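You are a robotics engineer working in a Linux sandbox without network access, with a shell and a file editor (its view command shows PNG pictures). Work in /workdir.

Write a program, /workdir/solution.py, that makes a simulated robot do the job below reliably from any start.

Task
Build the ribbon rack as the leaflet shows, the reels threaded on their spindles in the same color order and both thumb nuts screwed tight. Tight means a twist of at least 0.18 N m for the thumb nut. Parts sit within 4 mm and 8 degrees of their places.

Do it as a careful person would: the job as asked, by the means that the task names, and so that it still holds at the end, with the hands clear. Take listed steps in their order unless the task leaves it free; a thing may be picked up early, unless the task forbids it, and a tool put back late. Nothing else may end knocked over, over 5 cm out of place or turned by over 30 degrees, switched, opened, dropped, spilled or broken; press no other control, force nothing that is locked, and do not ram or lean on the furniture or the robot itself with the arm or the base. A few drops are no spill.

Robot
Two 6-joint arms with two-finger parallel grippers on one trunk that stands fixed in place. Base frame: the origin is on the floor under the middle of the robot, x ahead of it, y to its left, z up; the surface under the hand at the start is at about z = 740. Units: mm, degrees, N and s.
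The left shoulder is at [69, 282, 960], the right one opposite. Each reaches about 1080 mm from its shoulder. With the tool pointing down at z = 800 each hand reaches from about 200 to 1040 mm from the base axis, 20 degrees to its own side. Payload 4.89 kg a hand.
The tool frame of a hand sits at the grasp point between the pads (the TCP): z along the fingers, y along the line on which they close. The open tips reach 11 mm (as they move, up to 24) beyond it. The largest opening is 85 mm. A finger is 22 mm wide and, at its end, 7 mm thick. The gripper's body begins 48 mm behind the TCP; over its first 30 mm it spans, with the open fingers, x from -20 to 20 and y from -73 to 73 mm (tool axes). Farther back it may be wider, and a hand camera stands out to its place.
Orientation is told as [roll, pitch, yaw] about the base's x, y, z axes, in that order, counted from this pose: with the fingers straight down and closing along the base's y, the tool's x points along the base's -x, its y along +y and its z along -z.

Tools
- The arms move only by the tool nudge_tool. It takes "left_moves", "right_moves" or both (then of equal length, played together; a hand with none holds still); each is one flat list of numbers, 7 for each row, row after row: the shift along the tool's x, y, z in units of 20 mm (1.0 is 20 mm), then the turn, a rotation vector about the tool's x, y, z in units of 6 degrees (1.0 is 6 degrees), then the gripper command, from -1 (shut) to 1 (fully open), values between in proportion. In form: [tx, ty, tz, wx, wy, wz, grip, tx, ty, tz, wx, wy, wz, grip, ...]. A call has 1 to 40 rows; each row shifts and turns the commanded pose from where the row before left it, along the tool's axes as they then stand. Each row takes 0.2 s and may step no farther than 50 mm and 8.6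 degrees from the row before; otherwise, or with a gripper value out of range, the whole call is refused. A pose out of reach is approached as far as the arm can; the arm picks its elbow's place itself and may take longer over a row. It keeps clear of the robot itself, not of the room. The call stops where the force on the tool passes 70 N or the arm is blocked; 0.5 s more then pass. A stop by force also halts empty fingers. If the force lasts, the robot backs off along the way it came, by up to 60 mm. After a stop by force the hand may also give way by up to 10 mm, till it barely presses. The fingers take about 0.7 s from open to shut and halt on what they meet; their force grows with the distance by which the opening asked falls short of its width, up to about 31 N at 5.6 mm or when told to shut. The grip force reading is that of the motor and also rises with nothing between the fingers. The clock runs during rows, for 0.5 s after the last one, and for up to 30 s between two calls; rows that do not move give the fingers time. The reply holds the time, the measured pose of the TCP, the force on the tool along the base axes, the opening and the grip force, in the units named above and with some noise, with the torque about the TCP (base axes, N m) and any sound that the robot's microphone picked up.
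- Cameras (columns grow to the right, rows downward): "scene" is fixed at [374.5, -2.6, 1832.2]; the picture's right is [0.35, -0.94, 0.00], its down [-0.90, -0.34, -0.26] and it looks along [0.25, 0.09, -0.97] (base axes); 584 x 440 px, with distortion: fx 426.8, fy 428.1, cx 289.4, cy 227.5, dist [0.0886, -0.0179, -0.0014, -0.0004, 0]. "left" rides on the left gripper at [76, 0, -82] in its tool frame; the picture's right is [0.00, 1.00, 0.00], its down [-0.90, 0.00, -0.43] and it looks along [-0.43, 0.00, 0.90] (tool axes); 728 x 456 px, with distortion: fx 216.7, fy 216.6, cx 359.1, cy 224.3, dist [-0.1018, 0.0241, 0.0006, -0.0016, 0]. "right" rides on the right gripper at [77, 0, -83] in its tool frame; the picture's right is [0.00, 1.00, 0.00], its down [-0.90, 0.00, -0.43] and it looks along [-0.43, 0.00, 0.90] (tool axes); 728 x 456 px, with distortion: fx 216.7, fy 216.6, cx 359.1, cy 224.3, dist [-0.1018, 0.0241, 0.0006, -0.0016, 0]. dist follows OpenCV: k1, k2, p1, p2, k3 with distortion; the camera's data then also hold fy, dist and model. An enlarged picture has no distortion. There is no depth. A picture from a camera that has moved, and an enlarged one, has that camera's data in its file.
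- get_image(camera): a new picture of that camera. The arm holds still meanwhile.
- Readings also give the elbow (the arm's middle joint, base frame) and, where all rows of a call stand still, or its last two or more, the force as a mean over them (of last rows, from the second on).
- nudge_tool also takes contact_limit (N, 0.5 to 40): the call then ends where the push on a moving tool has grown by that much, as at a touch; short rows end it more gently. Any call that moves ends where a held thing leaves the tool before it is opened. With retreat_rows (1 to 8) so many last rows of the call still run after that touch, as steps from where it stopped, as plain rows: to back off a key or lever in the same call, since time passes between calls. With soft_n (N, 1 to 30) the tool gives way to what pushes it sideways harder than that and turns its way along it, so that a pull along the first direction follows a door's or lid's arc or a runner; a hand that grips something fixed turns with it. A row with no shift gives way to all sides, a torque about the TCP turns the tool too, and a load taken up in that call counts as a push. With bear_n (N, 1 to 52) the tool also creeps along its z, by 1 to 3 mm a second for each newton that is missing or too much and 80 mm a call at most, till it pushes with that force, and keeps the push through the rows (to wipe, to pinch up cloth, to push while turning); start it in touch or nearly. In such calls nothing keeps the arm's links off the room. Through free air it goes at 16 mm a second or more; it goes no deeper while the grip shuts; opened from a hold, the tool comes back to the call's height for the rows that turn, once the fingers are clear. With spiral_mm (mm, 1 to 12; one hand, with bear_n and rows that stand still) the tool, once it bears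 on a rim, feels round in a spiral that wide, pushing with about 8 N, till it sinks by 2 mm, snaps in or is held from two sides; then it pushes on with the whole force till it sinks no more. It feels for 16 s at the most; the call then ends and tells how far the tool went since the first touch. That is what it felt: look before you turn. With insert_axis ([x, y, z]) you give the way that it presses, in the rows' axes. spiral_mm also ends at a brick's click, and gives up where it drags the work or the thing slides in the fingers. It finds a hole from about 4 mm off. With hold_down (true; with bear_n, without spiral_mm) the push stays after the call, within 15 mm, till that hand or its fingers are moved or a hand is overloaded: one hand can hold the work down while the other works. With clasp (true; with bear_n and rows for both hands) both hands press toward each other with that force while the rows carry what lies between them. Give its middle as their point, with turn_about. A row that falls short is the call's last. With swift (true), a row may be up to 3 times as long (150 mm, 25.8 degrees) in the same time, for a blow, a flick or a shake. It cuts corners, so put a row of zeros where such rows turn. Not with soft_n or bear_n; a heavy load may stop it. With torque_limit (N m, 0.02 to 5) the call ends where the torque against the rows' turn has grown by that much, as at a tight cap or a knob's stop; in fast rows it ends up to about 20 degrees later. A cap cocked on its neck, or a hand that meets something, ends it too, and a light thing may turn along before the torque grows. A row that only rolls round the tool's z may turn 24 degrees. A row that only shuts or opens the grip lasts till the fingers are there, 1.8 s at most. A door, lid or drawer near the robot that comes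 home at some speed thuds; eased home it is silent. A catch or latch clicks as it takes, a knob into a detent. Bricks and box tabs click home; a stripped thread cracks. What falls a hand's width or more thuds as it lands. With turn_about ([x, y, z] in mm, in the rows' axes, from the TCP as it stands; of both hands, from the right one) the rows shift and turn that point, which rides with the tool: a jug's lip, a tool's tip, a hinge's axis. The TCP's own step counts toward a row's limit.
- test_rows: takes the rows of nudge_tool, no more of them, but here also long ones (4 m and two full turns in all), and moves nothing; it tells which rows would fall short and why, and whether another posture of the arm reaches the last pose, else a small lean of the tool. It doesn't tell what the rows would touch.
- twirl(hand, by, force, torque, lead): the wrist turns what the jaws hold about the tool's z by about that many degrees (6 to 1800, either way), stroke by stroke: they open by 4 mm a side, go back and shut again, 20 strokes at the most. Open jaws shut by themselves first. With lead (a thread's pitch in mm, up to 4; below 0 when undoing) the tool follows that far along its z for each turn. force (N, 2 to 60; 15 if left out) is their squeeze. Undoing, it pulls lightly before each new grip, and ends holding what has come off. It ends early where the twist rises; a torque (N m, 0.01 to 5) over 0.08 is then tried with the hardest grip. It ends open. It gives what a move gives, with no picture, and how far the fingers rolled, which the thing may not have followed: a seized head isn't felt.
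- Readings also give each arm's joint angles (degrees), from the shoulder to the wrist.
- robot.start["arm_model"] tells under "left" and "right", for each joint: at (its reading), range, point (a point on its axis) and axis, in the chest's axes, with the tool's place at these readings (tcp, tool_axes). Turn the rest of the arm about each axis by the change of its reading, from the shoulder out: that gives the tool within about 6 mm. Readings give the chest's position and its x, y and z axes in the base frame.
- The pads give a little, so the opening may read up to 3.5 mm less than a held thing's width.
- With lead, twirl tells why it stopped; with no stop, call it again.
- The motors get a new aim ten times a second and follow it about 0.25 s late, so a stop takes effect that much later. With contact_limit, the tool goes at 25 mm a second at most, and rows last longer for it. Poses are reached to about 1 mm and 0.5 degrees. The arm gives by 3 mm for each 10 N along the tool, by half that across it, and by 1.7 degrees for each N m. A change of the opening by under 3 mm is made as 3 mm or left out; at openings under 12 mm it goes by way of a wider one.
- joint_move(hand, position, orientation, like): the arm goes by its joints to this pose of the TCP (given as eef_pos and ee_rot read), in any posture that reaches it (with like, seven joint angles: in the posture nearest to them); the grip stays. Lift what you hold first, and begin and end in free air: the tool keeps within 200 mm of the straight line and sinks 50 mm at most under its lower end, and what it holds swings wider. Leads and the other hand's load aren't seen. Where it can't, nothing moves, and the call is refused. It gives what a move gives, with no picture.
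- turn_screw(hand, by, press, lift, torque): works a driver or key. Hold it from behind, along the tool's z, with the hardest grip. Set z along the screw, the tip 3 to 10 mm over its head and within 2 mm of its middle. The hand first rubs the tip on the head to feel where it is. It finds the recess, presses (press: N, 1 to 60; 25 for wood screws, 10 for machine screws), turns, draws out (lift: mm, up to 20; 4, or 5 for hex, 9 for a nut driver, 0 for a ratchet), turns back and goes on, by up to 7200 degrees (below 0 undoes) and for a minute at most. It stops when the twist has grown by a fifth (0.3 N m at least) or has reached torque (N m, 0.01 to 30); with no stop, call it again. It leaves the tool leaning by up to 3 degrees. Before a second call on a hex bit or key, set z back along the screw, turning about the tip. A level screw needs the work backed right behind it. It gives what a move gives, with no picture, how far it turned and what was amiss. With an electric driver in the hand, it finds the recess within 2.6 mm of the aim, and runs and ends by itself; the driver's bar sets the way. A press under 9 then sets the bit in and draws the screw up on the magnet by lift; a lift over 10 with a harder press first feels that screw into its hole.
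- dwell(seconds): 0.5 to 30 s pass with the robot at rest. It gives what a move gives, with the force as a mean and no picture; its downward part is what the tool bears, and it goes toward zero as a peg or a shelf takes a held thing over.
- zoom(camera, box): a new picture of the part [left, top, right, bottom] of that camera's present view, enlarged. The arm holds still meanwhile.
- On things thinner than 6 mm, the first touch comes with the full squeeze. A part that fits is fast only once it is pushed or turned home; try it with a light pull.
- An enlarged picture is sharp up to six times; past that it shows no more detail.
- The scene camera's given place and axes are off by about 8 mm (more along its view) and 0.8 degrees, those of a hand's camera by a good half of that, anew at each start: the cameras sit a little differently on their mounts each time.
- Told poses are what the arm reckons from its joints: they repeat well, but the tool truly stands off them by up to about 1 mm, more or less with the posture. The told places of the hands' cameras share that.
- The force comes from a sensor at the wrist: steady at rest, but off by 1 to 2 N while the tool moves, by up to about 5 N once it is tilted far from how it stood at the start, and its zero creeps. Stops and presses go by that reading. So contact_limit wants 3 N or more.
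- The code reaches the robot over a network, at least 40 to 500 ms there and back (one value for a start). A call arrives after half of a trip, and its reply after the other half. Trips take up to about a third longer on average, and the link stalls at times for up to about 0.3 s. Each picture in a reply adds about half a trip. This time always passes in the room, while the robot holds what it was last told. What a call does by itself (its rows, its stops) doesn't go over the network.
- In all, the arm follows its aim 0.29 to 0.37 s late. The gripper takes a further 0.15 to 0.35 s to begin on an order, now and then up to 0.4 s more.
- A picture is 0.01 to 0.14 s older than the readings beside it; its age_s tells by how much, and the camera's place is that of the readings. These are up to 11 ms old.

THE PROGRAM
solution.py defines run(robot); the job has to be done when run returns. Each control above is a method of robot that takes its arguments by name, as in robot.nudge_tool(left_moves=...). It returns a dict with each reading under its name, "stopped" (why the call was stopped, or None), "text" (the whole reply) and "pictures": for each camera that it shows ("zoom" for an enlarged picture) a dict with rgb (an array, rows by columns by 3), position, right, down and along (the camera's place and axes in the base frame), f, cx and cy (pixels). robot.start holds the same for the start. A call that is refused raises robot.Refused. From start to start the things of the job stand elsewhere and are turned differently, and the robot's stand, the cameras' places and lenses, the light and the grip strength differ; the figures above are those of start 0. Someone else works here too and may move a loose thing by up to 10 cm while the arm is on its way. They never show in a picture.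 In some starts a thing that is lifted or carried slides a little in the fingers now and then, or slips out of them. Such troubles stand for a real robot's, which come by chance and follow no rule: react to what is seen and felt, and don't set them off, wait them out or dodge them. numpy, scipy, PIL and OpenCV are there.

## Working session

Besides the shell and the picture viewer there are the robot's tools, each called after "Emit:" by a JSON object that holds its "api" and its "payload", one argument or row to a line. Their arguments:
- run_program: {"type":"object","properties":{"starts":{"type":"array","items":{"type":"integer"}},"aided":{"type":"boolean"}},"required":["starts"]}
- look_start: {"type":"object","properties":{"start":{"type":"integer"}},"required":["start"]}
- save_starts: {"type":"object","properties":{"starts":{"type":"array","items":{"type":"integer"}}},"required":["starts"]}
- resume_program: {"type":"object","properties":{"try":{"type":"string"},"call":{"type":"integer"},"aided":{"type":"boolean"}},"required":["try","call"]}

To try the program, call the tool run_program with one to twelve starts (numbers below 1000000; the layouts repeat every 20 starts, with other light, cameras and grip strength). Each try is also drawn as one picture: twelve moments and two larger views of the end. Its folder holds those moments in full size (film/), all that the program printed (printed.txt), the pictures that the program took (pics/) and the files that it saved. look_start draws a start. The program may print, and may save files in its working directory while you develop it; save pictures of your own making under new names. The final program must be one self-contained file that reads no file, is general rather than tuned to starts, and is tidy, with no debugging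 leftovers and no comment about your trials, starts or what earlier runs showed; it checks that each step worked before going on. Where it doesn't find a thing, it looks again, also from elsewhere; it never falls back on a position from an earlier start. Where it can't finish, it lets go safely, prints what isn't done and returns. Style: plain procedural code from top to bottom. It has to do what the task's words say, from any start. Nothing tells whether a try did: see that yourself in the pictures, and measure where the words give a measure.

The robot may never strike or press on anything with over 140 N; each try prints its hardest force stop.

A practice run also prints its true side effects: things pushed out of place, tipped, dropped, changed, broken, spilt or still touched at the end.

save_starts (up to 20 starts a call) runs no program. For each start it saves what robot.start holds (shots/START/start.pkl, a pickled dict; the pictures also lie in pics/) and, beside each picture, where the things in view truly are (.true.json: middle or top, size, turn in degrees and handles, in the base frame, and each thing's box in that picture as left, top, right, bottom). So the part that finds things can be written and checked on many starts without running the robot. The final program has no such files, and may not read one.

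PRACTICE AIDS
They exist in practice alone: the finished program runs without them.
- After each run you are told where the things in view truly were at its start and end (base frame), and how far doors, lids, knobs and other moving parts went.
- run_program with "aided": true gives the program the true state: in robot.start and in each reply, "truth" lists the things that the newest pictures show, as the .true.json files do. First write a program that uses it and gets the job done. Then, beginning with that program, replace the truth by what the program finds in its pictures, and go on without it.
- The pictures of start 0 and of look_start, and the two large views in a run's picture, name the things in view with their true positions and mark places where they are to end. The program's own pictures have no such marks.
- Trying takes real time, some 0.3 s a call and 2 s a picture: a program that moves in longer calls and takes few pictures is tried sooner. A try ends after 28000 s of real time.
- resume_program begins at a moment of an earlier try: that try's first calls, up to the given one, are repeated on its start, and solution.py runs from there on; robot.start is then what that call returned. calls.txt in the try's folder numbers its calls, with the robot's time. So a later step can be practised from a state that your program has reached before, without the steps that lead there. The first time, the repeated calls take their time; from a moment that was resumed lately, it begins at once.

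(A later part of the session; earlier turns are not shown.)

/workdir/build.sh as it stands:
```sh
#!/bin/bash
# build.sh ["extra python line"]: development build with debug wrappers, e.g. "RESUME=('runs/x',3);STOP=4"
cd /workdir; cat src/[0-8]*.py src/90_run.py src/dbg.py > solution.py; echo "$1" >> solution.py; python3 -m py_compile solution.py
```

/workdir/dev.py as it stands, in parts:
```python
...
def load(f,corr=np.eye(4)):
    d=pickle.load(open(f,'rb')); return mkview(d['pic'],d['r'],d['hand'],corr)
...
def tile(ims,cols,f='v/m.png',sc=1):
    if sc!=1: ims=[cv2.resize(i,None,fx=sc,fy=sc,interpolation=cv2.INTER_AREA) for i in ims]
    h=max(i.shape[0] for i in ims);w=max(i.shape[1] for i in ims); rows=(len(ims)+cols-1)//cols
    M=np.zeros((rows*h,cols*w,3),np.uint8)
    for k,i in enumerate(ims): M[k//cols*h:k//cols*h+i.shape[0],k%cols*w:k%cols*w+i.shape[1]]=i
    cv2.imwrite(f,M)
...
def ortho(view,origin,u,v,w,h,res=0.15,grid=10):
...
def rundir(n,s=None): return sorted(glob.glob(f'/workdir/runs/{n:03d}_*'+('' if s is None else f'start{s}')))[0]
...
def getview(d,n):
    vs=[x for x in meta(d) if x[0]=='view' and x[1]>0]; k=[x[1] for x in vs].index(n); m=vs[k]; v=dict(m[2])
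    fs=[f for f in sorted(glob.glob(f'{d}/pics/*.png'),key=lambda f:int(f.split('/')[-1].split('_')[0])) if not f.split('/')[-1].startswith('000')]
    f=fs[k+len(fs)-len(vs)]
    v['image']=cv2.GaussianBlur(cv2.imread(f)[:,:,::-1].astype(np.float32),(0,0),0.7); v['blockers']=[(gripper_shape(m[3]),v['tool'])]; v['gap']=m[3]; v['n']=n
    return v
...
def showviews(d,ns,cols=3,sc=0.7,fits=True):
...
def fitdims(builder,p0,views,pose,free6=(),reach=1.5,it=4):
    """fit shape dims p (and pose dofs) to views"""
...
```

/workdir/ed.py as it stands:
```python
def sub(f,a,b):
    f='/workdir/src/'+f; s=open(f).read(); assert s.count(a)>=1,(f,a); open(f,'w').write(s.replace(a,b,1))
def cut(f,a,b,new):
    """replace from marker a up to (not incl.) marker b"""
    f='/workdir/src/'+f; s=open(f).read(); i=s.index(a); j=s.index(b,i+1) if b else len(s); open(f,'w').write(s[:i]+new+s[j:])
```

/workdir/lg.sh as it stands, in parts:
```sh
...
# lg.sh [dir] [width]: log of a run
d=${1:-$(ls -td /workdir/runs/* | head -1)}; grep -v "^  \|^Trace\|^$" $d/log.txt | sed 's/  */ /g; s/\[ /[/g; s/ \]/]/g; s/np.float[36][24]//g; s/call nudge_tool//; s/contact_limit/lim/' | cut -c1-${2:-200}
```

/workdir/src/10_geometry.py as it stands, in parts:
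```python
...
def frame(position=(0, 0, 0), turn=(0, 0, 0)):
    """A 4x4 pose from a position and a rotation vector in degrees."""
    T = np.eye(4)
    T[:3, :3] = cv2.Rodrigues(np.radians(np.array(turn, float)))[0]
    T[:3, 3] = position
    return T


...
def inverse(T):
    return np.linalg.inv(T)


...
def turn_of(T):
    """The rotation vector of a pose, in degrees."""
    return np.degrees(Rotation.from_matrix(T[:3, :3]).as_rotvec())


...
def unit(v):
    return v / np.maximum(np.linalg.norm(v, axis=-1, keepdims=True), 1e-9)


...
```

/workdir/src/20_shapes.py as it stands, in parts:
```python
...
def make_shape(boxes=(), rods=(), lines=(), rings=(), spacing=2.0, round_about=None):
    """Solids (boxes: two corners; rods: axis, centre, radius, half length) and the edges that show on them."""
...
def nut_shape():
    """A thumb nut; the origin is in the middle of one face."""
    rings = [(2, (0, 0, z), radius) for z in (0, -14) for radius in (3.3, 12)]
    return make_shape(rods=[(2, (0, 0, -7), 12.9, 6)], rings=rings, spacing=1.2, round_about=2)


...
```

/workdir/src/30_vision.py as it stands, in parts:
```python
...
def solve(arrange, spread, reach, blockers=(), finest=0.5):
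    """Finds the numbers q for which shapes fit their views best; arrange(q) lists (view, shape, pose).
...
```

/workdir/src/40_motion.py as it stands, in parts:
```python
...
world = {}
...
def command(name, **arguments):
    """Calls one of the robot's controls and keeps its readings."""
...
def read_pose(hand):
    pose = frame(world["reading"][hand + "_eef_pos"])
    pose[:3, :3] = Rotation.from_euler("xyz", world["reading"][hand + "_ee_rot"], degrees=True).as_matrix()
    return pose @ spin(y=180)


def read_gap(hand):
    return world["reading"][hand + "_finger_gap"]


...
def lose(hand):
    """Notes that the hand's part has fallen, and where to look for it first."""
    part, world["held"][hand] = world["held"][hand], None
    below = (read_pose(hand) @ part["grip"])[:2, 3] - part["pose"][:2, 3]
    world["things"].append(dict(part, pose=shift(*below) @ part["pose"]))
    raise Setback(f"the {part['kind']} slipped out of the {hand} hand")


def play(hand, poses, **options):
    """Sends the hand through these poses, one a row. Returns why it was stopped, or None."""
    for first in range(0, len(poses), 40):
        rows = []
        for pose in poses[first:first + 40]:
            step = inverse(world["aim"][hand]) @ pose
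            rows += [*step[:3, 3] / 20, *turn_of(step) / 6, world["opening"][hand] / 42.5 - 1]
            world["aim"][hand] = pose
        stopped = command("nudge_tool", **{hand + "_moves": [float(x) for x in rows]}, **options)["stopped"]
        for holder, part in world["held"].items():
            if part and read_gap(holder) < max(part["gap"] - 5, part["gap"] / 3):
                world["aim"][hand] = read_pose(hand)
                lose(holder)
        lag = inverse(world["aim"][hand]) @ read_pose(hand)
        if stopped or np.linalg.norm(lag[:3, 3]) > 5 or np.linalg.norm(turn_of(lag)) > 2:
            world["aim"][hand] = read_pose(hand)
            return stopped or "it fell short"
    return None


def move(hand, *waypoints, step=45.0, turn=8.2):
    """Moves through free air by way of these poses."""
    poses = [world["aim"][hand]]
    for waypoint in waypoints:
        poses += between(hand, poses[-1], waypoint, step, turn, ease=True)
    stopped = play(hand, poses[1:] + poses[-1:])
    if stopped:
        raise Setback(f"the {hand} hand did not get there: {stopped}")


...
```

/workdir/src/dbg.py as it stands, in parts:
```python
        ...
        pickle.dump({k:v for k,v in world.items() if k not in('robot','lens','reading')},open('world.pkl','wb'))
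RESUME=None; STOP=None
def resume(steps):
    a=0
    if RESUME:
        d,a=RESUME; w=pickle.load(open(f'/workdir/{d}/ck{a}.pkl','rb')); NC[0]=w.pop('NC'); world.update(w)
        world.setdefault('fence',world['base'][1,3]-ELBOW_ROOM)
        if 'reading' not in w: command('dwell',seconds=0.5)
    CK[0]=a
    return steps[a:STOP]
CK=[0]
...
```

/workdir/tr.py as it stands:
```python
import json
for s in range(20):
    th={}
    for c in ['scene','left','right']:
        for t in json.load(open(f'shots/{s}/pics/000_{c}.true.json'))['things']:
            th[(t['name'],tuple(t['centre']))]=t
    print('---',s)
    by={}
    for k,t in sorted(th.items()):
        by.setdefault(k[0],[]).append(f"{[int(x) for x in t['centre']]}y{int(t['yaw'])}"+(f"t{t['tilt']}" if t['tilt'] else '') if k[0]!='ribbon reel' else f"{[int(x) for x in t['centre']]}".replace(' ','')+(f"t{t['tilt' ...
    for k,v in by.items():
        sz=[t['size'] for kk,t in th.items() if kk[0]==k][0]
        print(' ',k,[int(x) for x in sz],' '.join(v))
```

```bash
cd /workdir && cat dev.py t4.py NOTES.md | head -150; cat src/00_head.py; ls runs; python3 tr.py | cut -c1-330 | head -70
```

```text
import glob,pickle,numpy as np,cv2
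src=''.join(open(f).read() for f in sorted(glob.glob('/workdir/src/[0-8]*.py')))
exec(compile(src,'src','exec'))
np.set_printoptions(precision=2,suppress=True,linewidth=170)
def tool_of(r,h):
    T=np.eye(4); T[:3,:3]=Rotation.from_euler('xyz',r[h+'_ee_rot'],degrees=True).as_matrix()@np.diag([-1.,1,-1]); T[:3,3]=r[h+'_eef_pos']; return T
def told(pic):
    T=np.eye(4); T[:3,:3]=np.stack([pic['right'],pic['down'],pic['along']],1); u,_,v=np.linalg.svd(T[:3,:3]); T[:3,:3]=u@v; T[:3,3]=pic['position']; return T
def mkview(pic,r=None,h=None,corr=np.eye(4)):
    v=dict(image=cv2.GaussianBlur(pic['rgb'].astype(np.float32),(0,0),0.7),pose=told(pic)@corr,f=pic['f'],fy=pic.get('fy',pic['f']),cx=pic['cx'],cy=pic['cy'],dist=pic.get('dist',np.zeros(5)),blockers=[],rgb=pic['rgb'])
    if h: v['tool']=tool_of(r,h); v['blockers']=[(gripper_shape(r[h+'_finger_gap']),v['tool'])]; v['hand']=h
    return v
def load(f,corr=np.eye(4)):
    d=pickle.load(open(f,'rb')); return mkview(d['pic'],d['r'],d['hand'],corr)
def draw(view,items,sc=1,blockers=()):
    im=cv2.resize(np.clip(view['image'],0,255).astype(np.uint8)[:,:,::-1],None,fx=sc,fy=sc,interpolation=cv2.INTER_CUBIC).copy()
    for shape,pose in items:
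        e=find_edges(view,shape,pose,1.0,blockers)
        if e is None: continue
        ok=np.abs(nearest(edge_errors(e,view,pose)))<np.maximum(0.5,0.8/e['scale'])
        for p,o in zip(e['pixels'],ok): cv2.circle(im,tuple(int(x) for x in ((p+.5)*sc-.5)*16),14,(0,255,0) if o else (0,0,255),-1,cv2.LINE_AA,4)
    return im
def tile(ims,cols,f='v/m.png',sc=1):
    if sc!=1: ims=[cv2.resize(i,None,fx=sc,fy=sc,interpolation=cv2.INTER_AREA) for i in ims]
    h=max(i.shape[0] for i in ims);w=max(i.shape[1] for i in ims); rows=(len(ims)+cols-1)//cols
    M=np.zeros((rows*h,cols*w,3),np.uint8)
    for k,i in enumerate(ims): M[k//cols*h:k//cols*h+i.shape[0],k%cols*w:k%cols*w+i.shape[1]]=i
    cv2.imwrite(f,M)
def unproj(view,uv,z=None,x=None,y=None):
    d=view['pose'][:3,:3]@[(uv[0]-view['cx'])/view['f'],(uv[1]-view['cy'])/view['f'],1]; o=view['pose'][:3,3]
    k,val=(2,z) if z is not None else (0,x) if x is not None else (1,y)
    return o+d*(val-o[k])/d[k]
def six(q): return frame(q[:3],q[3:6])
C11={'left':six([1.46,2.13,-0.08,-0.42,-0.12,0]),'right':six([2.19,-3.34,-9.05,0.14,0.02,0.31])}
def ortho(view,origin,u,v,w,h,res=0.15,grid=10):
    a=(np.arange(int(w/res))*res-w/2); b=(np.arange(int(h/res))*res-h/2)
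    P=np.array(origin,float)+a[None,:,None]*np.array(u)+b[:,None,None]*np.array(v)
    im=np.clip(sample(view,project(view,P)),0,255).astype(np.uint8)[:,:,::-1].copy()
    for x in np.arange(-200,200,grid):
        i=int(round((x+w/2)/res)); j=int(round((x+h/2)/res))
        if 0<=i<im.shape[1]: im[::4,i]=(0,255,0); cv2.putText(im,str(x),(i+1,10),0,0.35,(0,0,255),1)
        if 0<=j<im.shape[0]: im[j,::4]=(0,255,0); cv2.putText(im,str(x),(0,j-1),0,0.35,(0,0,255),1)
    return im
def rundir(n,s=None): return sorted(glob.glob(f'/workdir/runs/{n:03d}_*'+('' if s is None else f'start{s}')))[0]
_meta={}
def meta(d):
    if d not in _meta: _meta[d]=pickle.load(open(d+'/meta.pkl','rb'))
    return _meta[d]
def getview(d,n):
    vs=[x for x in meta(d) if x[0]=='view' and x[1]>0]; k=[x[1] for x in vs].index(n); m=vs[k]; v=dict(m[2])
    fs=[f for f in sorted(glob.glob(f'{d}/pics/*.png'),key=lambda f:int(f.split('/')[-1].split('_')[0])) if not f.split('/')[-1].startswith('000')]
    f=fs[k+len(fs)-len(vs)]
    v['image']=cv2.GaussianBlur(cv2.imread(f)[:,:,::-1].astype(np.float32),(0,0),0.7); v['blockers']=[(gripper_shape(m[3]),v['tool'])]; v['gap']=m[3]; v['n']=n
    return v
def label(im,t): cv2.putText(im,str(t),(4,20),0,0.7,(0,0,255),2); return im
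def showviews(d,ns,cols=3,sc=0.7,fits=True):
    ims=[]
    for n in ns:
        dd,n=(n if isinstance(n,tuple) else (d,n))
        v=getview(dd,n); last={}
        for x in meta(dd):
            if fits and x[0]=='fit' and n in x[1]: last[x[2]]=max(last.get(x[2],(0,)),(x[5],pieces(x[2],x[4],x[7] if len(x)>7 else {})),key=lambda t:t[0])
        ims.append(label(draw(v,[p for l in last.values() if l[0] for p in l[1]]),n))
    tile(ims,cols,sc=sc)
def fitdims(builder,p0,views,pose,free6=(),reach=1.5,it=4):
    """fit shape dims p (and pose dofs) to views"""
    p=np.r_[p0,np.zeros(len(free6))].astype(float); n=len(p0)
    def P(p):
        s=np.zeros(6); s[list(free6)]=p[n:]; return pose@six(s)
    def cost(p,w):
        t=0;c=0
        for v in views:
            e=find_edges(v,builder(*p[:n]),P(p),reach)
            if e is None: continue
            er=nearest(edge_errors(e,v,P(p))); t+=np.exp(-(er/w)**2).sum(); c+=len(er)
        return -t/c
    from scipy.optimize import minimize
    for w in (0.7,0.35):
        r=minimize(cost,p,args=(w,),method='Nelder-Mead',options=dict(initial_simplex=np.vstack([p,p+0.4*np.eye(len(p))]),xatol=0.02,fatol=1e-3,maxfev=500)); p=r.x
    return p,-r.fun,P(p)
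from dev import *
import time,sys
def setw(d):
    world.clear(); world.update(pickle.load(open(d+'/world.pkl','rb')))
def th(t): return f"{t['kind']}{'/'+min(t['misfit'],key=t['misfit'].get) if t.get('misfit') else ''}@{t['pose'][0,3]:.0f},{t['pose'][1,3]:.0f},{t['pose'][2,3]:.0f} t{np.degrees(np.arccos(min(1,t['pose'][2,2]))):.0f} {t['score']:.2f}/{t['share']:.2f}"
if __name__=='__main__':
    d=rundir(7); setw(d); world['built']=[]; world['things']=[]
    v=getview(d,38); c=colour_at(v,np.eye(4),[(700,280,748),(680,300,748),(690,270,748)]); world['mat colour']={h:np.log(c+5) for h in HANDS}
    ns=[m[1] for m in meta(d) if m[0]=='view' and 0<m[1]<=38]
    for n in [16,18,20,36,38]:
        v=getview(d,n); t=time.time()
        f=[x for k in STANCES for x in detect(v,k,v['pose'][:2,3]+(30,0),250,1)]; remember(f); print(n,round(time.time()-t,1),len(f))
    print([th(t) for t in world['things']])
    for n,k in ((18,'reel'),(36,'nut'),(36,'side'),(38,'keeper'),(36,'hoop'),(38,'spindle')):
        v=getview(d,n); t=time.time(); print(k,[th(x) for x in detect(v,k,v['pose'][:2,3]+(30,0),250)],round(time.time()-t,1))
    d=rundir(13)
    for n in (330,341): print([th(x) for x in detect(getview(d,n),'keeper',np.array([630,346]),85)])
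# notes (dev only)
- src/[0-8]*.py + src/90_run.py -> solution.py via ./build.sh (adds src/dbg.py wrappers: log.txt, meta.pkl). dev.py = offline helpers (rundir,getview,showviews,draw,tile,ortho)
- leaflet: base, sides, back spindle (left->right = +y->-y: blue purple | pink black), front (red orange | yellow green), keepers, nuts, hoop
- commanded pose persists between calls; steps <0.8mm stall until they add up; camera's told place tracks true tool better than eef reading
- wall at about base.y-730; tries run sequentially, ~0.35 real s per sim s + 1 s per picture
"""Builds the ribbon rack of the leaflet: sides, two loaded spindles, keeper strips, thumb nuts, guide hoop.

Lengths are in mm, angles in degrees, forces in N; poses are 4x4 matrices in the robot's base frame.
"""
import cv2
import numpy as np
from scipy.optimize import least_squares, linear_sum_assignment
from scipy.spatial.transform import Rotation
002_start1
003_start3
004_start11
005_start11
006_start12
006_start3
007_start11
008_start11
009_start11
010_start11
011_start11
012_start11
013_start11
014_start3
015_start3
--- 0
  guide hoop [102, 6, 53] [585, 235, 774]y-90
  keeper strip [16, 116, 16] [628, 466, 752]y-15t6 [732, 344, 756]y84
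  rack base [196, 175, 22] [735, 50, 759]y-90
  ribbon reel [57, 57, 22] [544,-47,759] [600,-130,759] [621,-355,759] [634,-246,759] [700,-130,759] [770,-230,759] [787,-325,759] [817,-106,759]
  slotted side [16, 116, 91] [775, 205, 793]y-90 [775, 265, 793]y-90
  spindle [18, 18, 172] [765, 386, 765]y90t90 [765, 436, 765]y90t90
--- 1
  guide hoop [102, 6, 53] [530, 142, 774]y-91
  keeper strip [16, 116, 16] [492, 168, 756]y165 [671, 229, 756]y-66
  rack base [196, 175, 22] [676, -46, 759]y-91
  ribbon reel [57, 57, 22] [485,-177,759] [511,-403,759] [512,-309,759] [608,-323,759] [624,-197,759] [736,-317,759] [738,-227,759] [785,-407,759]
  slotted side [16, 116, 91] [719, 108, 793]y-91 [720, 168, 793]y-91
  spindle [18, 18, 172] [712, 289, 765]y89t90 [713, 339, 765]y89t90
--- 2
  guide hoop [102, 6, 53] [585, 135, 774]y-90
  keeper strip [16, 116, 16] [628, 351, 756]y-153 [637, 147, 756]y2
  rack base [196, 175, 22] [735, -50, 759]y-90
  ribbon reel [57, 57, 22] [571,-395,759] [586,-187,759] [628,-286,759] [715,-204,759] [735,-492,757]t12 [781,-377,759] [800,-230,759] [864,-315,759]
  slotted side [16, 116, 91] [775, 105, 793]y-90 [775, 165, 793]y-90
  spindle [18, 18, 172] [765, 286, 765]y90t90 [765, 336, 765]y90t90
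--- 3
  guide hoop [102, 6, 53] [635, 85, 774]y-90
  keeper strip [16, 116, 16] [563, 238, 748]y8t90 [720, 94, 756]y-154
  rack base [196, 175, 22] [785, -100, 759]y-90
  ribbon reel [57, 57, 22] [574,-407,757]t12 [616,-70,759] [670,-523,759] [746,-244,759] [749,-371,759] [799,-539,757]t13 [871,-251,759] [973,-362,751]
  slotted side [16, 116, 91] [825, 55, 793]y-90 [825, 115, 793]y-90
  spindle [18, 18, 172] [815, 236, 765]y90t90 [815, 286, 765]y90t90
--- 4
  guide hoop [102, 6, 53] [435, 85, 774]y-90
  keeper strip [16, 116, 16] [419, 290, 756]y-13 [492, 201, 756]y171
  rack base [196, 175, 22] [585, -100, 759]y-90
  ribbon reel [57, 57, 22] [421,-455,759] [428,-143,759] [550,-280,759] [551,-509,759] [556,-412,759] [640,-310,759] [660,-523,759] [728,-371,757]t12
  slotted side [16, 116, 91] [625, 55, 793]y-90 [625, 115, 793]y-90
  spindle [18, 18, 172] [615, 236, 765]y90t90 [615, 286, 765]y90t90
--- 5
  guide hoop [102, 6, 53] [585, 135, 774]y-90
  keeper strip [16, 116, 16] [536, 90, 756]y-11 [560, 310, 752]y-76t6
  rack base [196, 175, 22] [735, -50, 759]y-90
  ribbon reel [57, 57, 22] [542,-199,759] [596,-435,759] [626,-194,759] [714,-313,759] [723,-190,759] [795,-333,759] [798,-460,759] [810,-198,759]
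  slotted side [16, 116, 91] [775, 105, 793]y-90 [775, 165, 793]y-90
  spindle [18, 18, 172] [765, 286, 765]y90t90 [765, 336, 765]y90t90
--- 6
  guide hoop [102, 6, 53] [485, 185, 774]y-90
  keeper strip [16, 116, 16] [438, 238, 756]y-167 [669, 429, 756]y-80
  rack base [196, 175, 22] [635, 0, 759]y-90
  ribbon reel [57, 57, 22] [425,-112,757]t13 [485,-202,759] [519,-380,759] [583,-158,759] [605,-258,759] [607,-350,759] [732,-195,759] [752,-279,759]
  slotted side [16, 116, 91] [675, 155, 793]y-90 [675, 215, 793]y-90
  spindle [18, 18, 172] [665, 336, 765]y90t90 [665, 386, 765]y90t90
--- 7
  guide hoop [102, 6, 53] [585, 135, 774]y-90
  keeper strip [16, 116, 16] [567, 347, 756]y161 [647, 228, 756]y170
  rack base [196, 175, 22] [735, -50, 759]y-90
  ribbon reel [57, 57, 22] [565,-372,759] [565,-235,759] [654,-381,759] [700,-230,759] [730,-334,759] [787,-440,759] [800,-230,759] [844,-325,759]
  slotted side [16, 116, 91] [775, 105, 793]y-90 [775, 165, 793]y-90
  spindle [18, 18, 172] [765, 286, 765]y90t90 [765, 336, 765]y90t90
--- 8
  guide hoop [102, 6, 53] [585, 185, 774]y-90
  keeper strip [16, 116, 16] [533, 249, 752]y-160t6 [566, 422, 752]y-44t6
  rack base [196, 175, 22] [735, 0, 759]y-90
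  ribbon reel [57, 57, 22] [542,-230,759] [567,-39,759] [632,-406,759] [688,-260,759] [700,-180,759] [800,-180,759] [807,-437,757]t14 [808,-265,759]
  slotted side [16, 116, 91] [775, 155, 793]y-90 [775, 215, 793]y-90
  spindle [18, 18, 172] [765, 336, 765]y90t90 [765, 386, 765]y90t90
--- 9
  guide hoop [102, 6, 53] [485, 235, 774]y-90
  keeper strip [16, 116, 16] [465, 423, 756]y-18 [530, 395, 756]y0
  rack base [196, 175, 22] [635, 50, 759]y-90
  ribbon reel [57, 57, 22] [443,-204,759] [457,-105,759] [475,43,759] [489,-323,759] [617,-310,759] [700,-130,759] [725,-222,759] [746,-372,759]
  slotted side [16, 116, 91] [675, 205, 793]y-90 [675, 265, 793]y-90
  spindle [18, 18, 172] [665, 386, 765]y90t90 [665, 436, 765]y90t90
```

View /workdir/start0/pics/000_scene.png

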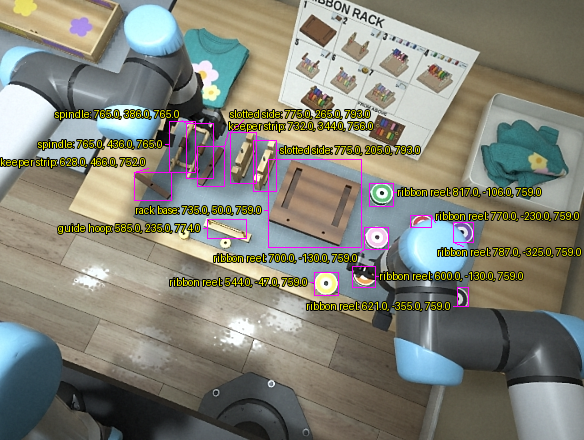

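```bash
cd /workdir && python3 - <<'E'
from ed import *
sub('dbg.py',"    return steps[a:STOP]","    return [s for k,s in enumerate(steps) if k>=a and (STOP is None or k<STOP) and k not in SKIP]")
sub('dbg.py',"RESUME=None; STOP=None","RESUME=None; STOP=None; SKIP=()")
E
cat > t6.py <<'E'
from dev import *
d=rundir(15)
for n in (183,186):
    v=getview(d,n); print(n,v['f'],v['pose'][:3,3])
showviews(d,[183,186],cols=2,sc=1,fits=False)
E
python3 t6.py; sed -n 85,92p runs/009_start11/calls.txt | cut -c1-150; ls runs/009_start11 runs/014_start3
```

```text
183 724.5 [ 634.34 -149.24  936.35]
186 760.4 [ 655.06 -163.47  966.55]
85 159.9 s nudge_tool
86 160.0 s zoom
87 162.2 s nudge_tool
88 162.3 s zoom
89 165.8 s nudge_tool
90 165.9 s zoom
91 169.4 s nudge_tool
92 169.6 s zoom
runs/009_start11:
calls.txt
ck1.pkl
ck2.pkl
ck3.pkl
film
film.png
log.txt
meta.pkl
pics
printed.txt
solution.py
world.pkl

runs/014_start3:
calls.txt
ck0.pkl
ck1.pkl
ck2.pkl
ck3.pkl
ck4.pkl
film
film.png
log.txt
meta.pkl
pics
printed.txt
solution.py
world.pkl
```

View /workdir/v/m.png

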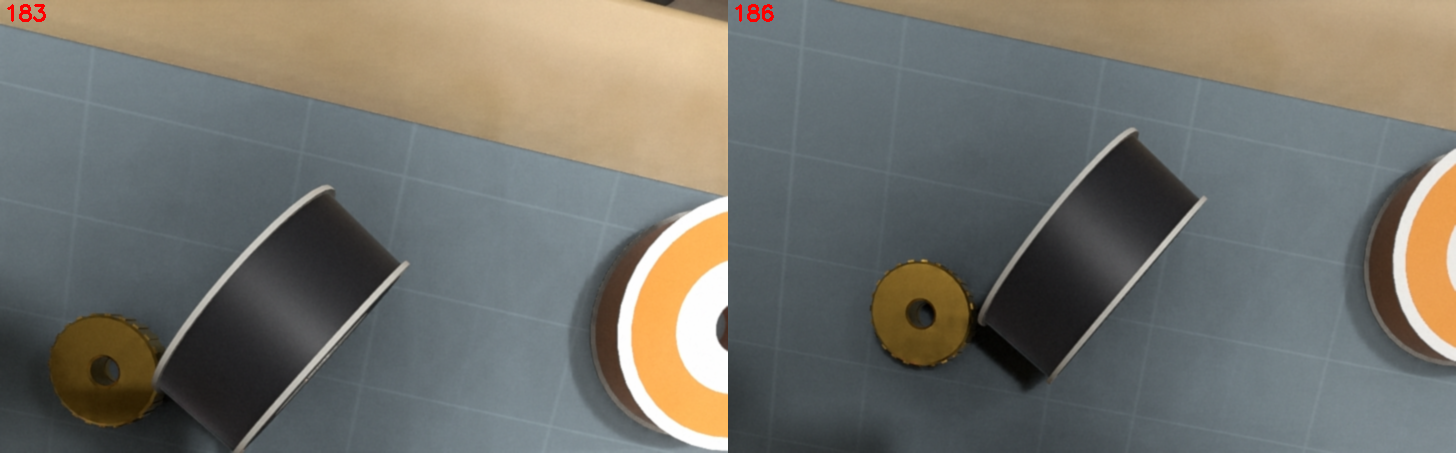

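```bash
cd /workdir && grep -l "thumb nut" shots/*/pics/*.true.json shots/*/*.true.json 2>/dev/null | head -3; grep -h -o '"name": "thumb[^}]*}' shots/*/pics/*.true.json | head -3
cat > t6.py <<'E'
from dev import *
d=rundir(15)
vs=[getview(d,n) for n in (183,186)]
# triangulate hole centre
def ray(v,uv):
    r=v['pose'][:3,:3]@[(uv[0]-v['cx'])/v['f'],(uv[1]-v['cy'])/v['f'],1]; return v['pose'][:3,3],unit(r)
A=np.zeros((3,3));b=np.zeros(3)
for v,uv in zip(vs,[(105,370),(921-728,313)]):
    o,r=ray(v,uv); M=np.eye(3)-np.outer(r,r); A+=M;b+=M@o
c=np.linalg.solve(A,b); print(c)
w=pickle.load(open(d+'/world.pkl','rb')); print(w['mat'])
def B(r1,r2): return make_shape(rings=[(2,(0,0,0),r1),(2,(0,0,0),r2)],spacing=0.8)
print(fitdims(B,[3.8,13.5],vs,frame(c),(0,1,2)))
tile([ortho(v,c,(0,-1,0),(-1,0,0),44,44,0.08,5) for v in vs],2)
E
python3 t6.py
```

```text
[ 658.   -209.82  761.6 ]
747.8221097838018
(array([ 3.91, 13.  ,  0.24, -0.05,  0.69]), np.float64(0.8436053238830894), array([[   1.  ,    0.  ,    0.  ,  658.24],
       [   0.  ,    1.  ,    0.  , -209.87],
       [   0.  ,    0.  ,    1.  ,  762.29],
       [   0.  ,    0.  ,    0.  ,    1.  ]]))
```

View /workdir/v/m.png

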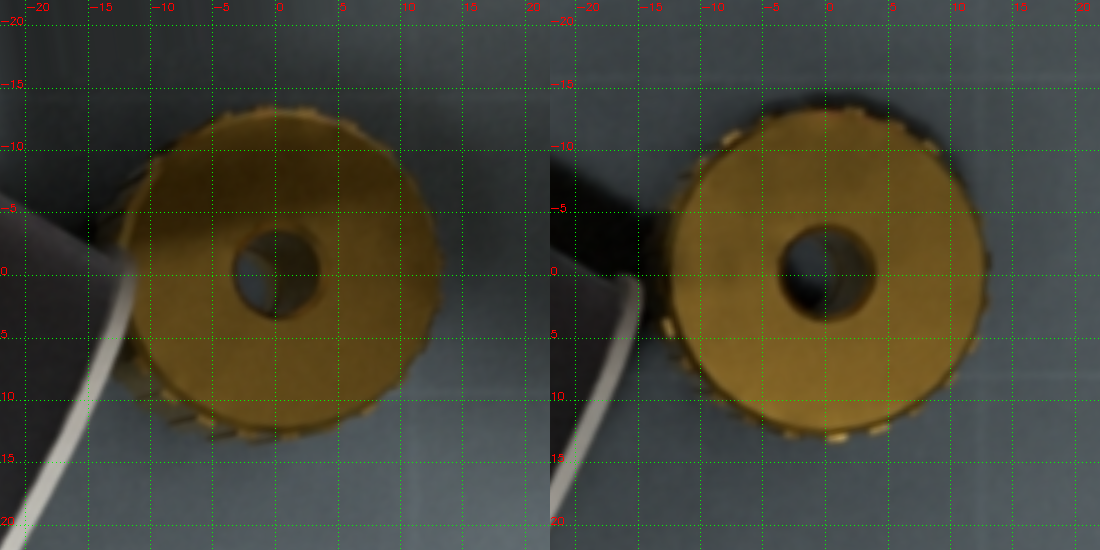

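```bash
cd /workdir && python3 - <<'E'
from ed import *
sub('20_shapes.py','''for radius in (3.3, 12)]
    return make_shape(rods=[(2, (0, 0, -7), 12.9, 6)]''','''for radius in (3.7, 12.9)]
    return make_shape(rods=[(2, (0, 0, -7), 12.8, 7)]''')
E
python3 - <<'E'
import pickle
w=pickle.load(open('/workdir/runs/009_start11/ck3.pkl','rb')); print(w.keys()); print(w['built'].keys() if isinstance(w['built'],dict) else w['built'])
w=pickle.load(open('/workdir/runs/014_start3/ck3.pkl','rb')); print(w.keys()); print(w['built'].keys(), w['NC'])
E
grep -n "RESUME=(" runs/01[2345]*/solution.py; head -30 runs/013_start11/log.txt | cut -c1-200
```

```text
dict_keys(['mat', 'things', 'holders', 'built', 'sides', 'threaded', 'warmth', 'held', 'mount', 'mounts', 'correction', 'aim', 'opening', 'shoulder', 'lens', 'base', 'NC', 'reading'])
[('side', array([[ 9.99994174e-01,  1.60632591e-03, -3.01187133e-03,
         1.40289013e+01],
       [-1.60989186e-03,  9.99998006e-01, -1.18191286e-03,
        -6.90998318e+01],
       [ 3.00996679e-03,  1.18675476e-03,  9.99994766e-01,
         5.41446174e+01],
       [ 0.00000000e+00,  0.00000000e+00,  0.00000000e+00,
         1.00000000e+00]])), ('side', array([[ 9.99991505e-01, -3.99503423e-03,  1.01517390e-03,
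         1.40133687e+01],
       [ 3.99007125e-03,  9.99980304e-01,  4.84467733e-03,
         6.87320028e+01],
       [-1.03450856e-03, -4.84058555e-03,  9.99987749e-01,
         5.33293297e+01],
       [ 0.00000000e+00,  0.00000000e+00,  0.00000000e+00,
         1.00000000e+00]]))]
dict_keys(['mount', 'mounts', 'correction', 'aim', 'opening', 'shoulder', 'lens', 'mat', 'mat colour', 'things', 'holders', 'built', 'threaded', 'held', 'way out', 'base', 'NC', 'reading'])
dict_keys(['right side', 'left side']) 89
runs/012_start11/solution.py:1385:RESUME=('runs/009_start11',3);STOP=5
runs/013_start11/solution.py:1390:RESUME=('runs/012_start11',5)
runs/015_start3/solution.py:1525:RESUME=('runs/014_start3',3)
[324 631s]   call dwell right {'seconds': 0.5} [397.3, -450.8, 1000.1] F [-0.1, 0.1, 0.0] M [0.0, -0.03, -0.01] gap 72.4 | 
[324 631s] === step 5 fit_keeper [0]
[325 634s] SHORT left 13 [710.62 353.32 850.48  -0.62  11.99   5.94] [710.8  357.7  862.4   -1.03  11.87   6.12] [-6.5, 35.5, 0.0, 82.9, 106.5, 89.7, -0.3]
[325 634s] SETBACK the left hand did not get there: it fell short
[330 640s] examine left keeper@630,345,762 t5 0.89 -> ('keeper@631,345,761 t5 0.88', 0.96, 'TE', '[-0.  -0.  -3.1]')
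[334 650s]   call nudge_tool left {'contact_limit': 6} [631.8, 346.0, 776.5] F [-0.8, -0.4, -0.3] M [0.06, -0.11, 0.01] gap 24.8 | 
[336 653s] pick left keeper@631,345,760 t5 0.88 [630.56 345.42 760.01   3.36   4.48  89.96] gap 16.0 share 0.87
[337 655s]   call nudge_tool left {} [631.2, 345.9, 907.1] F [0.0, -0.6, -0.9] M [0.09, 0.02, -0.02] gap 0.0 | stopped in row 6 (left hand): the held thing left the tool
[337 655s] SETBACK the keeper slipped out of the left hand
[341 662s] examine left keeper@630,346,760 t5 0.88 -> ('keeper@628,352,757 t90 0.71', 0.71, 'TE', '[1.3 0.6 0.6]')
[342 668s] SHORT left 23 [639.33 364.88 790.16 -84.91  34.12 -32.83] [636.3  361.2  806.5  -79.5   31.27 -34.38] [-19.4, 66.3, 0.0, 54.5, 37.7, 62.2, -86.4]
[342 668s] SETBACK the left hand did not get there: it fell short
[345 673s] SHORT left 9 [636.4  361.1  883.29 -79.54  31.12 -34.22] [645.6  370.3  866.4  -84.89  34.04 -32.82] [-19.8, 66.8, 0.0, 47.3, 24.3, 62.6, -89.0]
[345 673s] Traceback (most recent call last):
  File "solution.py", line 1293, in run
    step(*arguments)
    ~~~~^^^^^^^^^^^^
  File "solution.py", line 1205, in fit_keeper
    fetch_bar("keeper", place)
    ~~~~~~~~~^^^^^^^^^^^^^^^^^
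  File "solution.py", line 1093, in fetch_bar
    pick("left", thing, view, bar_grips(kind), [world["base"] @ place @ turn for turn in EITHER_WAY])
    ~~~~^^^^^^^^^^^^^^^^^^^^^^^^^^^^^^^^^^^^^^^^^^^^^^^^^^^^^^^^^^^^^^^^^^^^^^^^^^^^^^^^^^^^^^^^^^^^^
  File "solution.py", line 1359, in g
    r=f(*a,**k); log(name,*fmt(r,*a)); return r
  File "solution.py", line 974, in pick
    travel(hand, above @ thing["pose"] @ grip, world["mat"] + 135)
    ~~~~~~^^^^^^^^^^^^^^^^^^^^^^^^^^^^^^^^^^^^^^^^^^^^^^^^^^^^^^^^
  File "solution.py", line 557, in travel
    move(hand, *waypoints, goal, **speed)
```

```bash
cd /workdir && python3 - <<'E'
from ed import *
cut('40_motion.py','def play(hand','def move(hand','''def lagging(hand):
    lag = inverse(world["aim"][hand]) @ read_pose(hand)
    return np.linalg.norm(lag[:3, 3]) > 5 or np.linalg.norm(turn_of(lag)) > 2


def play(hand, poses, **options):
    """Sends the hand through these poses, one a row. Returns why it was stopped, or None."""
    for first in range(0, len(poses), 40):
        rows = []
        for pose in poses[first:first + 40]:
            step = inverse(world["aim"][hand]) @ pose
            rows += [*step[:3, 3] / 20, *turn_of(step) / 6, world["opening"][hand] / 42.5 - 1]
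            world["aim"][hand] = pose
        stopped = command("nudge_tool", **{hand + "_moves": [float(x) for x in rows]}, **options)["stopped"]
        if not stopped and lagging(hand):
            command("dwell", seconds=1.5)
            stopped = "it fell short" if lagging(hand) else None
        if stopped:
            world["aim"][hand] = read_pose(hand)
        for holder, part in world["held"].items():
            if part and read_gap(holder) < max(part["gap"] - 5, part["gap"] / 3):
                lose(holder)
        if stopped:
            return stopped
    return None


''')
E
./build.sh "RESUME=('runs/014_start3',3);SKIP=(3,4)"
```

```text
(no output)
```

Emit:
{"api": "resume_program", "payload": {
  "try": "014_start3",
  "call": 89,
  "aided": true
}}

```text
start 3: the program ran to its end; ended at 417 s after 122 calls; force stops 0; side effects: none; picture: runs/016_start3/film.png
truly, at the start (base frame, mm): rack base middle [785.0, -100.0, 759.0], turned -90.0 degrees; slotted side middle [825.0, 55.0, 793.0], turned -90.0 degrees; keeper strip middle [563.0, 238.0, 748.0], turned 8.0 degrees; slotted side middle [825.0, 115.0, 793.0], turned -90.0 degrees; keeper strip middle [720.0, 94.0, 756.0], turned -154.0 degrees; spindle middle [815.0, 236.0, 765.0], turned 90.0 degrees; ribbon reel middle [973.0, -362.0, 751.0], turned -146.0 degrees; ribbon reel middle [616.0, -70.0, 759.0], turned -24.0 degrees; ribbon reel middle [749.0, -371.0, 759.0], turned 31.0 degrees; ribbon reel middle [871.0, -251.0, 759.0], turned 104.0 degrees; spindle middle [815.0, 286.0, 765.0], turned 90.0 degrees; ribbon reel middle [574.0, -407.0, 757.0], turned -71.0 degrees; ribbon reel middle [670.0, -523.0, 759.0], turned 122.0 degrees; ribbon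 reel middle [746.0, -244.0, 759.0], turned 12.0 degrees; ribbon reel middle [799.0, -539.0, 757.0], turned 101.0 degrees; guide hoop middle [635.0, 85.0, 774.0], turned -90.0 degrees
truly, at the end (base frame, mm): rack base middle [786.0, -99.0, 759.0], turned -90.0 degrees; slotted side middle [801.0, -168.0, 797.0], turned -90.0 degrees; keeper strip middle [799.0, -31.0, 825.0], turned 91.0 degrees; slotted side middle [799.0, -31.0, 797.0], turned -90.0 degrees; keeper strip middle [801.0, -167.0, 825.0], turned 90.0 degrees; spindle middle [815.0, 236.0, 765.0], turned 90.0 degrees; ribbon reel middle [973.0, -362.0, 751.0], turned -146.0 degrees; ribbon reel middle [616.0, -70.0, 759.0], turned -24.0 degrees; ribbon reel middle [749.0, -371.0, 759.0], turned 31.0 degrees; ribbon reel middle [871.0, -251.0, 759.0], turned 104.0 degrees; spindle middle [815.0, 286.0, 765.0], turned 90.0 degrees; ribbon reel middle [574.0, -407.0, 757.0], turned -71.0 degrees; ribbon reel middle [670.0, -523.0, 759.0], turned 122.0 degrees; ribbon reel middle [741.0, -248.0, 759.0], turned 7.0 degrees; ribbon reel middle [799.0, -539.0, 757.0], turned 101.0 degrees; guide hoop middle [635.0, 85.0, 774.0], turned -90.0 degrees
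, another exception occurred:

Traceback (most recent call last):
  File "solution.py", line 1469, in run
    try: _run(robot)
         ~~~~^^^^^^^
  File "solution.py", line 1433, in run
    back_off()
    ~~~~~~~~^^
  File "solution.py", line 1415, in back_off
    move(hand, at_height(hand, world["aim"][hand], world["mat"] + 135), step=15)
    ~~~~^^^^^^^^^^^^^^^^^^^^^^^^^^^^^^^^^^^^^^^^^^^^^^^^^^^^^^^^^^^^^^^^^^^^^^^^
  File "solution.py", line 573, in move
    raise Setback(f"the {hand} hand did not get there: {stopped}")
<run_path>.Setback: the right hand did not get there: it fell short
```

```bash
cd /workdir && grep -v "^Trace\|^$\|^  File\|^    " runs/016_start3/log.txt | sed 's/  */ /g; s/\[ /[/g; s/ \]/]/g; s/np.float[36][24]//g; s/call nudge_tool//; s/contact_limit/lim/' | cut -c1-330
```

```text
[89 173s] === step 3 fit_keeper ['right']
[91 176s] examine left keeper@721,94,763 t0 0.88 -> ('keeper@721,95,763 t0 0.92', 0.95, 'TE', '[1.1 0.7 -0.7]')
[95 185s]  left {'lim': 6} [724.2, 87.5, 779.4] F [0.9, -0.7, -0.2] M [0.09, 0.11, 0.02] gap 25.2 | 
[97 189s] pick left keeper@721,95,763 t0 0.92 [721.07 94.67 763.03 -0.04 0.11 116.24] gap 16.0 share 1.0
[98 190s]  left {} [723.8, 87.5, 927.4] F [0.2, -0.5, -0.6] M [0.09, 0.02, -0.03] gap 0.0 | stopped in row 7 (left hand): the held thing left the tool
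[98 190s] SETBACK the keeper slipped out of the left hand
[102 196s] examine left keeper@721,94,763 t0 0.92 -> ('keeper@721,95,763 t0 0.87', 0.93, 'TE', '[1.2 0.3 -0.3]')
[106 205s]  left {'lim': 6} [723.9, 89.2, 780.2] F [0.1, -0.7, 0.0] M [0.1, 0.01, 0.0] gap 24.8 | 
[108 208s] pick left keeper@721,95,763 t0 0.87 [721.16 95.29 763.47 -0.03 0.06 117.66] gap 16.0 share 0.99
[110 213s] find_base [785.6 -99.03 769.81 0. 0. 0.04] 0.98
[114 217s] check_part right side [12.36 -68.65 55.58 0.19 0.08 -0.13] 0.83 TE [-0. 1.4 1.9]
[117 226s] measure_held left keeper [-2.88 0.33 -16.28 -22.56 -0.4 178.24] 0.9 TE [1.2 -0.9 0.9]
[119 228s] measure_held left keeper [-1.98 0.18 -16.83 -24.14 -0.39 178.18] 0.96 TE [0.1 0.3 -0.4]
[121 230s] measure_held left keeper [-2.07 0.22 -17. -25.16 -0.38 178.1] 0.94 TE [0. 0.1 0.]
[121 230s] line_up left err [0.07 -0.24 0.4] [0.11 0.48 0.09]
[122 235s]  left {'lim': 5.0} [791.3, -168.0, 849.2] F [0.5, -0.1, 2.2] M [-0.1, 0.11, 0.0] gap 16.0 | 
[122 235s] lower high -1.0
[128 247s] check_part right keeper [12.12 -68.72 65.06 -0.03 0.52 -0.17] 0.88 TE [-0.3 0.2 2.1]
[128 247s] === step 4 fit_keeper ['left']
[131 251s] examine left keeper@563,238,755 t0 0.58 -> None
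[133 259s] examine left keeper@564,238,748 t90 0.59 -> ('keeper@556,237,748 t90 0.79', 0.97, 'TE', '[0.4 -0.3 -0.2]')
[137 269s]  left {'lim': 6} [558.3, 276.6, 766.9] F [0.6, 0.1, 0.6] M [0.0, 0.07, 0.01] gap 25.6 | 
[139 273s] pick left keeper@556,237,748 t90 0.79 [555.66 236.76 747.8 72.47 -64.07 -64.08] gap 16.0 share 0.9
[144 284s] measure_held left keeper [39.72 -7.63 -17.98 89.59 -0.03 0.15] 0.96 TE [1.2 1.2 0.3]
[144 284s] line_up left err [0.57 -0.2 1.04] [-0.29 -0.13 -0.29]
[146 290s]  right {'lim': 6} [665.8, -111.2, 957.7] F [0.7, -1.0, -0.8] M [0.23, 0.02, 0.09] gap 33.2 | 
[152 301s] find_base [785.64 -98.8 769.96 0. 0. 0.16] 1.0
[156 306s] check_part left side [13.57 68.69 54.02 -0.51 -0.03 0.24] 0.81 TE [1. 0.7 0.5]
[159 310s] measure_held right keeper [0.39 0.32 -18.17 -0. 0.83 0.03] 0.93 TE [0.7 1. 0.8]
[161 312s] measure_held right keeper [0.42 0.38 -18.11 -0.02 0.88 0.05] 0.93 TE [1.2 1.1 1.2]
[161 312s] line_up right err [0.25 0.19 0.] [-0.01 0.11 -0.04]
[162 317s]  right {'lim': 5.0} [798.4, -30.1, 852.4] F [0.1, -0.1, 0.9] M [0.03, 0.03, 0.0] gap 16.0 | stopped in row 20 (right hand): touch; the commanded pose now lies on the row's line, as far along as the tool got
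[162 317s] lower high 1.3
[168 325s] check_part left keeper [13.82 68.88 63.13 0.22 0.47 0.25] 0.91 TE [1.2 1.1 0.3]
[168 325s] === step 5 fit_nut ['right']
[171 328s] examine right nut@654,-305,786 t4 0.93 -> None
[173 333s] examine right nut@651,-305,762 t0 0.93 -> ('nut@652,-305,762 t0 0.94', 1.0, 'TE', '[-5.4 -94. -0.]')
[177 340s]  right {'lim': 6} [651.8, -304.6, 777.0] F [0.0, 0.0, 0.3] M [0.0, 0.01, 0.01] gap 34.8 | 
[179 343s] pick right nut@652,-305,762 t0 0.94 [651.55 -304.99 761.97 0. 0.02 0.] gap 25.2 share 0.86
[181 348s] find_base [785.66 -98.95 769.89 0. 0. 0.13] 1.0
[185 353s] check_part right keeper [13. -69. 63.65 0.25 0.33 -0.12] 0.9 TE [0.8 0.1 0.8]
[188 357s] measure_held right nut [0.3 0.3 -15.2 -0.06 -0.45 0.] 0.81 TE [143.6 43.5 101.8]
[190 360s] measure_held right nut [3.42 0.45 -19.21 -0.06 -5.16 0.] 0.85 TE [145.3 43.1 95.9]
[192 362s] measure_held right nut [3.23 0.54 -19.02 -0.05 -4.61 0.] 0.89 TE [142.3 43.2 101.3]
[194 364s] measure_held right nut [3.28 0.54 -19.07 -0.08 -4.64 0.] 0.85 TE [141.4 42.9 100.6]
[194 364s] line_up right err [-0.48 -0.14 0.01] [0.09 -0.06 -0.11]
[195 367s]  right {'lim': 3} [797.0, -168.4, 872.0] F [0.1, 0.1, 0.8] M [0.0, -0.01, 0.02] gap 25.2 | stopped in row 9 (right hand): touch; the commanded pose now lies on the row's line, as far along as the tool got
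[195 367s] lower high -0.99
[196 389s] call twirl right {'hand': 'right', 'by': 1800, 'torque': 0.25, 'lead': 1.0} [797.0, -168.3, 869.9] F [0.1, 0.2, 0.4] M [-0.02, 0.02, 0.01] gap 0.0 | fingers rolled: 140.0 / strokes: 2 / stopped: the grip shut on nothing
[197 392s] call twirl right {'hand': 'right', 'by': 1800, 'torque': 0.25, 'lead': 1.0} [797.0, -168.3, 869.9] F [0.0, -0.1, 0.3] M [0.03, 0.01, 0.01] gap 0.0 | fingers rolled: 0.0 / strokes: 0 / stopped: the jaws are shut, and hold nothing
[198 394s] call twirl right {'hand': 'right', 'by': 1800, 'torque': 0.25, 'lead': 1.0} [797.0, -168.3, 869.9] F [-0.1, -0.1, 0.4] M [0.03, -0.01, 0.01] gap 0.0 | fingers rolled: 0.0 / strokes: 0 / stopped: the jaws are shut, and hold nothing
[199 396s] call twirl right {'hand': 'right', 'by': 1800, 'torque': 0.25, 'lead': 1.0} [797.0, -168.3, 869.9] F [-0.3, 0.0, 0.5] M [0.01, -0.03, 0.01] gap 0.0 | fingers rolled: 0.0 / strokes: 0 / stopped: the jaws are shut, and hold nothing
[204 403s] SETBACK the right nut is not seen in its place
[208 411s] call dwell right {'seconds': 1.5} [733.2, -194.8, 818.8] F [-12.2, -3.8, 40.3] M [1.1, -0.57, 0.24] gap 30.8 | 
[208 411s] SHORT right 11 [731.59 -196.13 801.29 -0.79 11.98 7.47] [733.2 -194.8 818.8 0.97 10.1 8.13] [7.1, 44.4, 0.0, 74.6, 108.9, 88.5, -1.2]
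[208 411s] SETBACK the right hand did not get there: it fell short
[211 416s] call dwell right {'seconds': 1.5} [734.7, -193.8, 865.0] F [-0.3, -0.3, 0.3] M [0.05, -0.05, 0.0] gap 30.0 | 
[211 416s] SHORT right 8 [733.2 -194.8 882.82 0.97 10.1 8.13] [734.7 -193.8 865. -0.68 11.89 7.46] [7.7, 42.8, 0.0, 69.7, 100.5, 89.9, 0.1]
[211 416s] Traceback (most recent call last):
<run_path>.Setback: the right hand did not get there: it fell short
During handling of the above exception, another exception occurred:
<run_path>.Setback: the right hand did not get there: it fell short
[211 416s] real time 156.9863362312317
[211 416s] === step 6 run end
```

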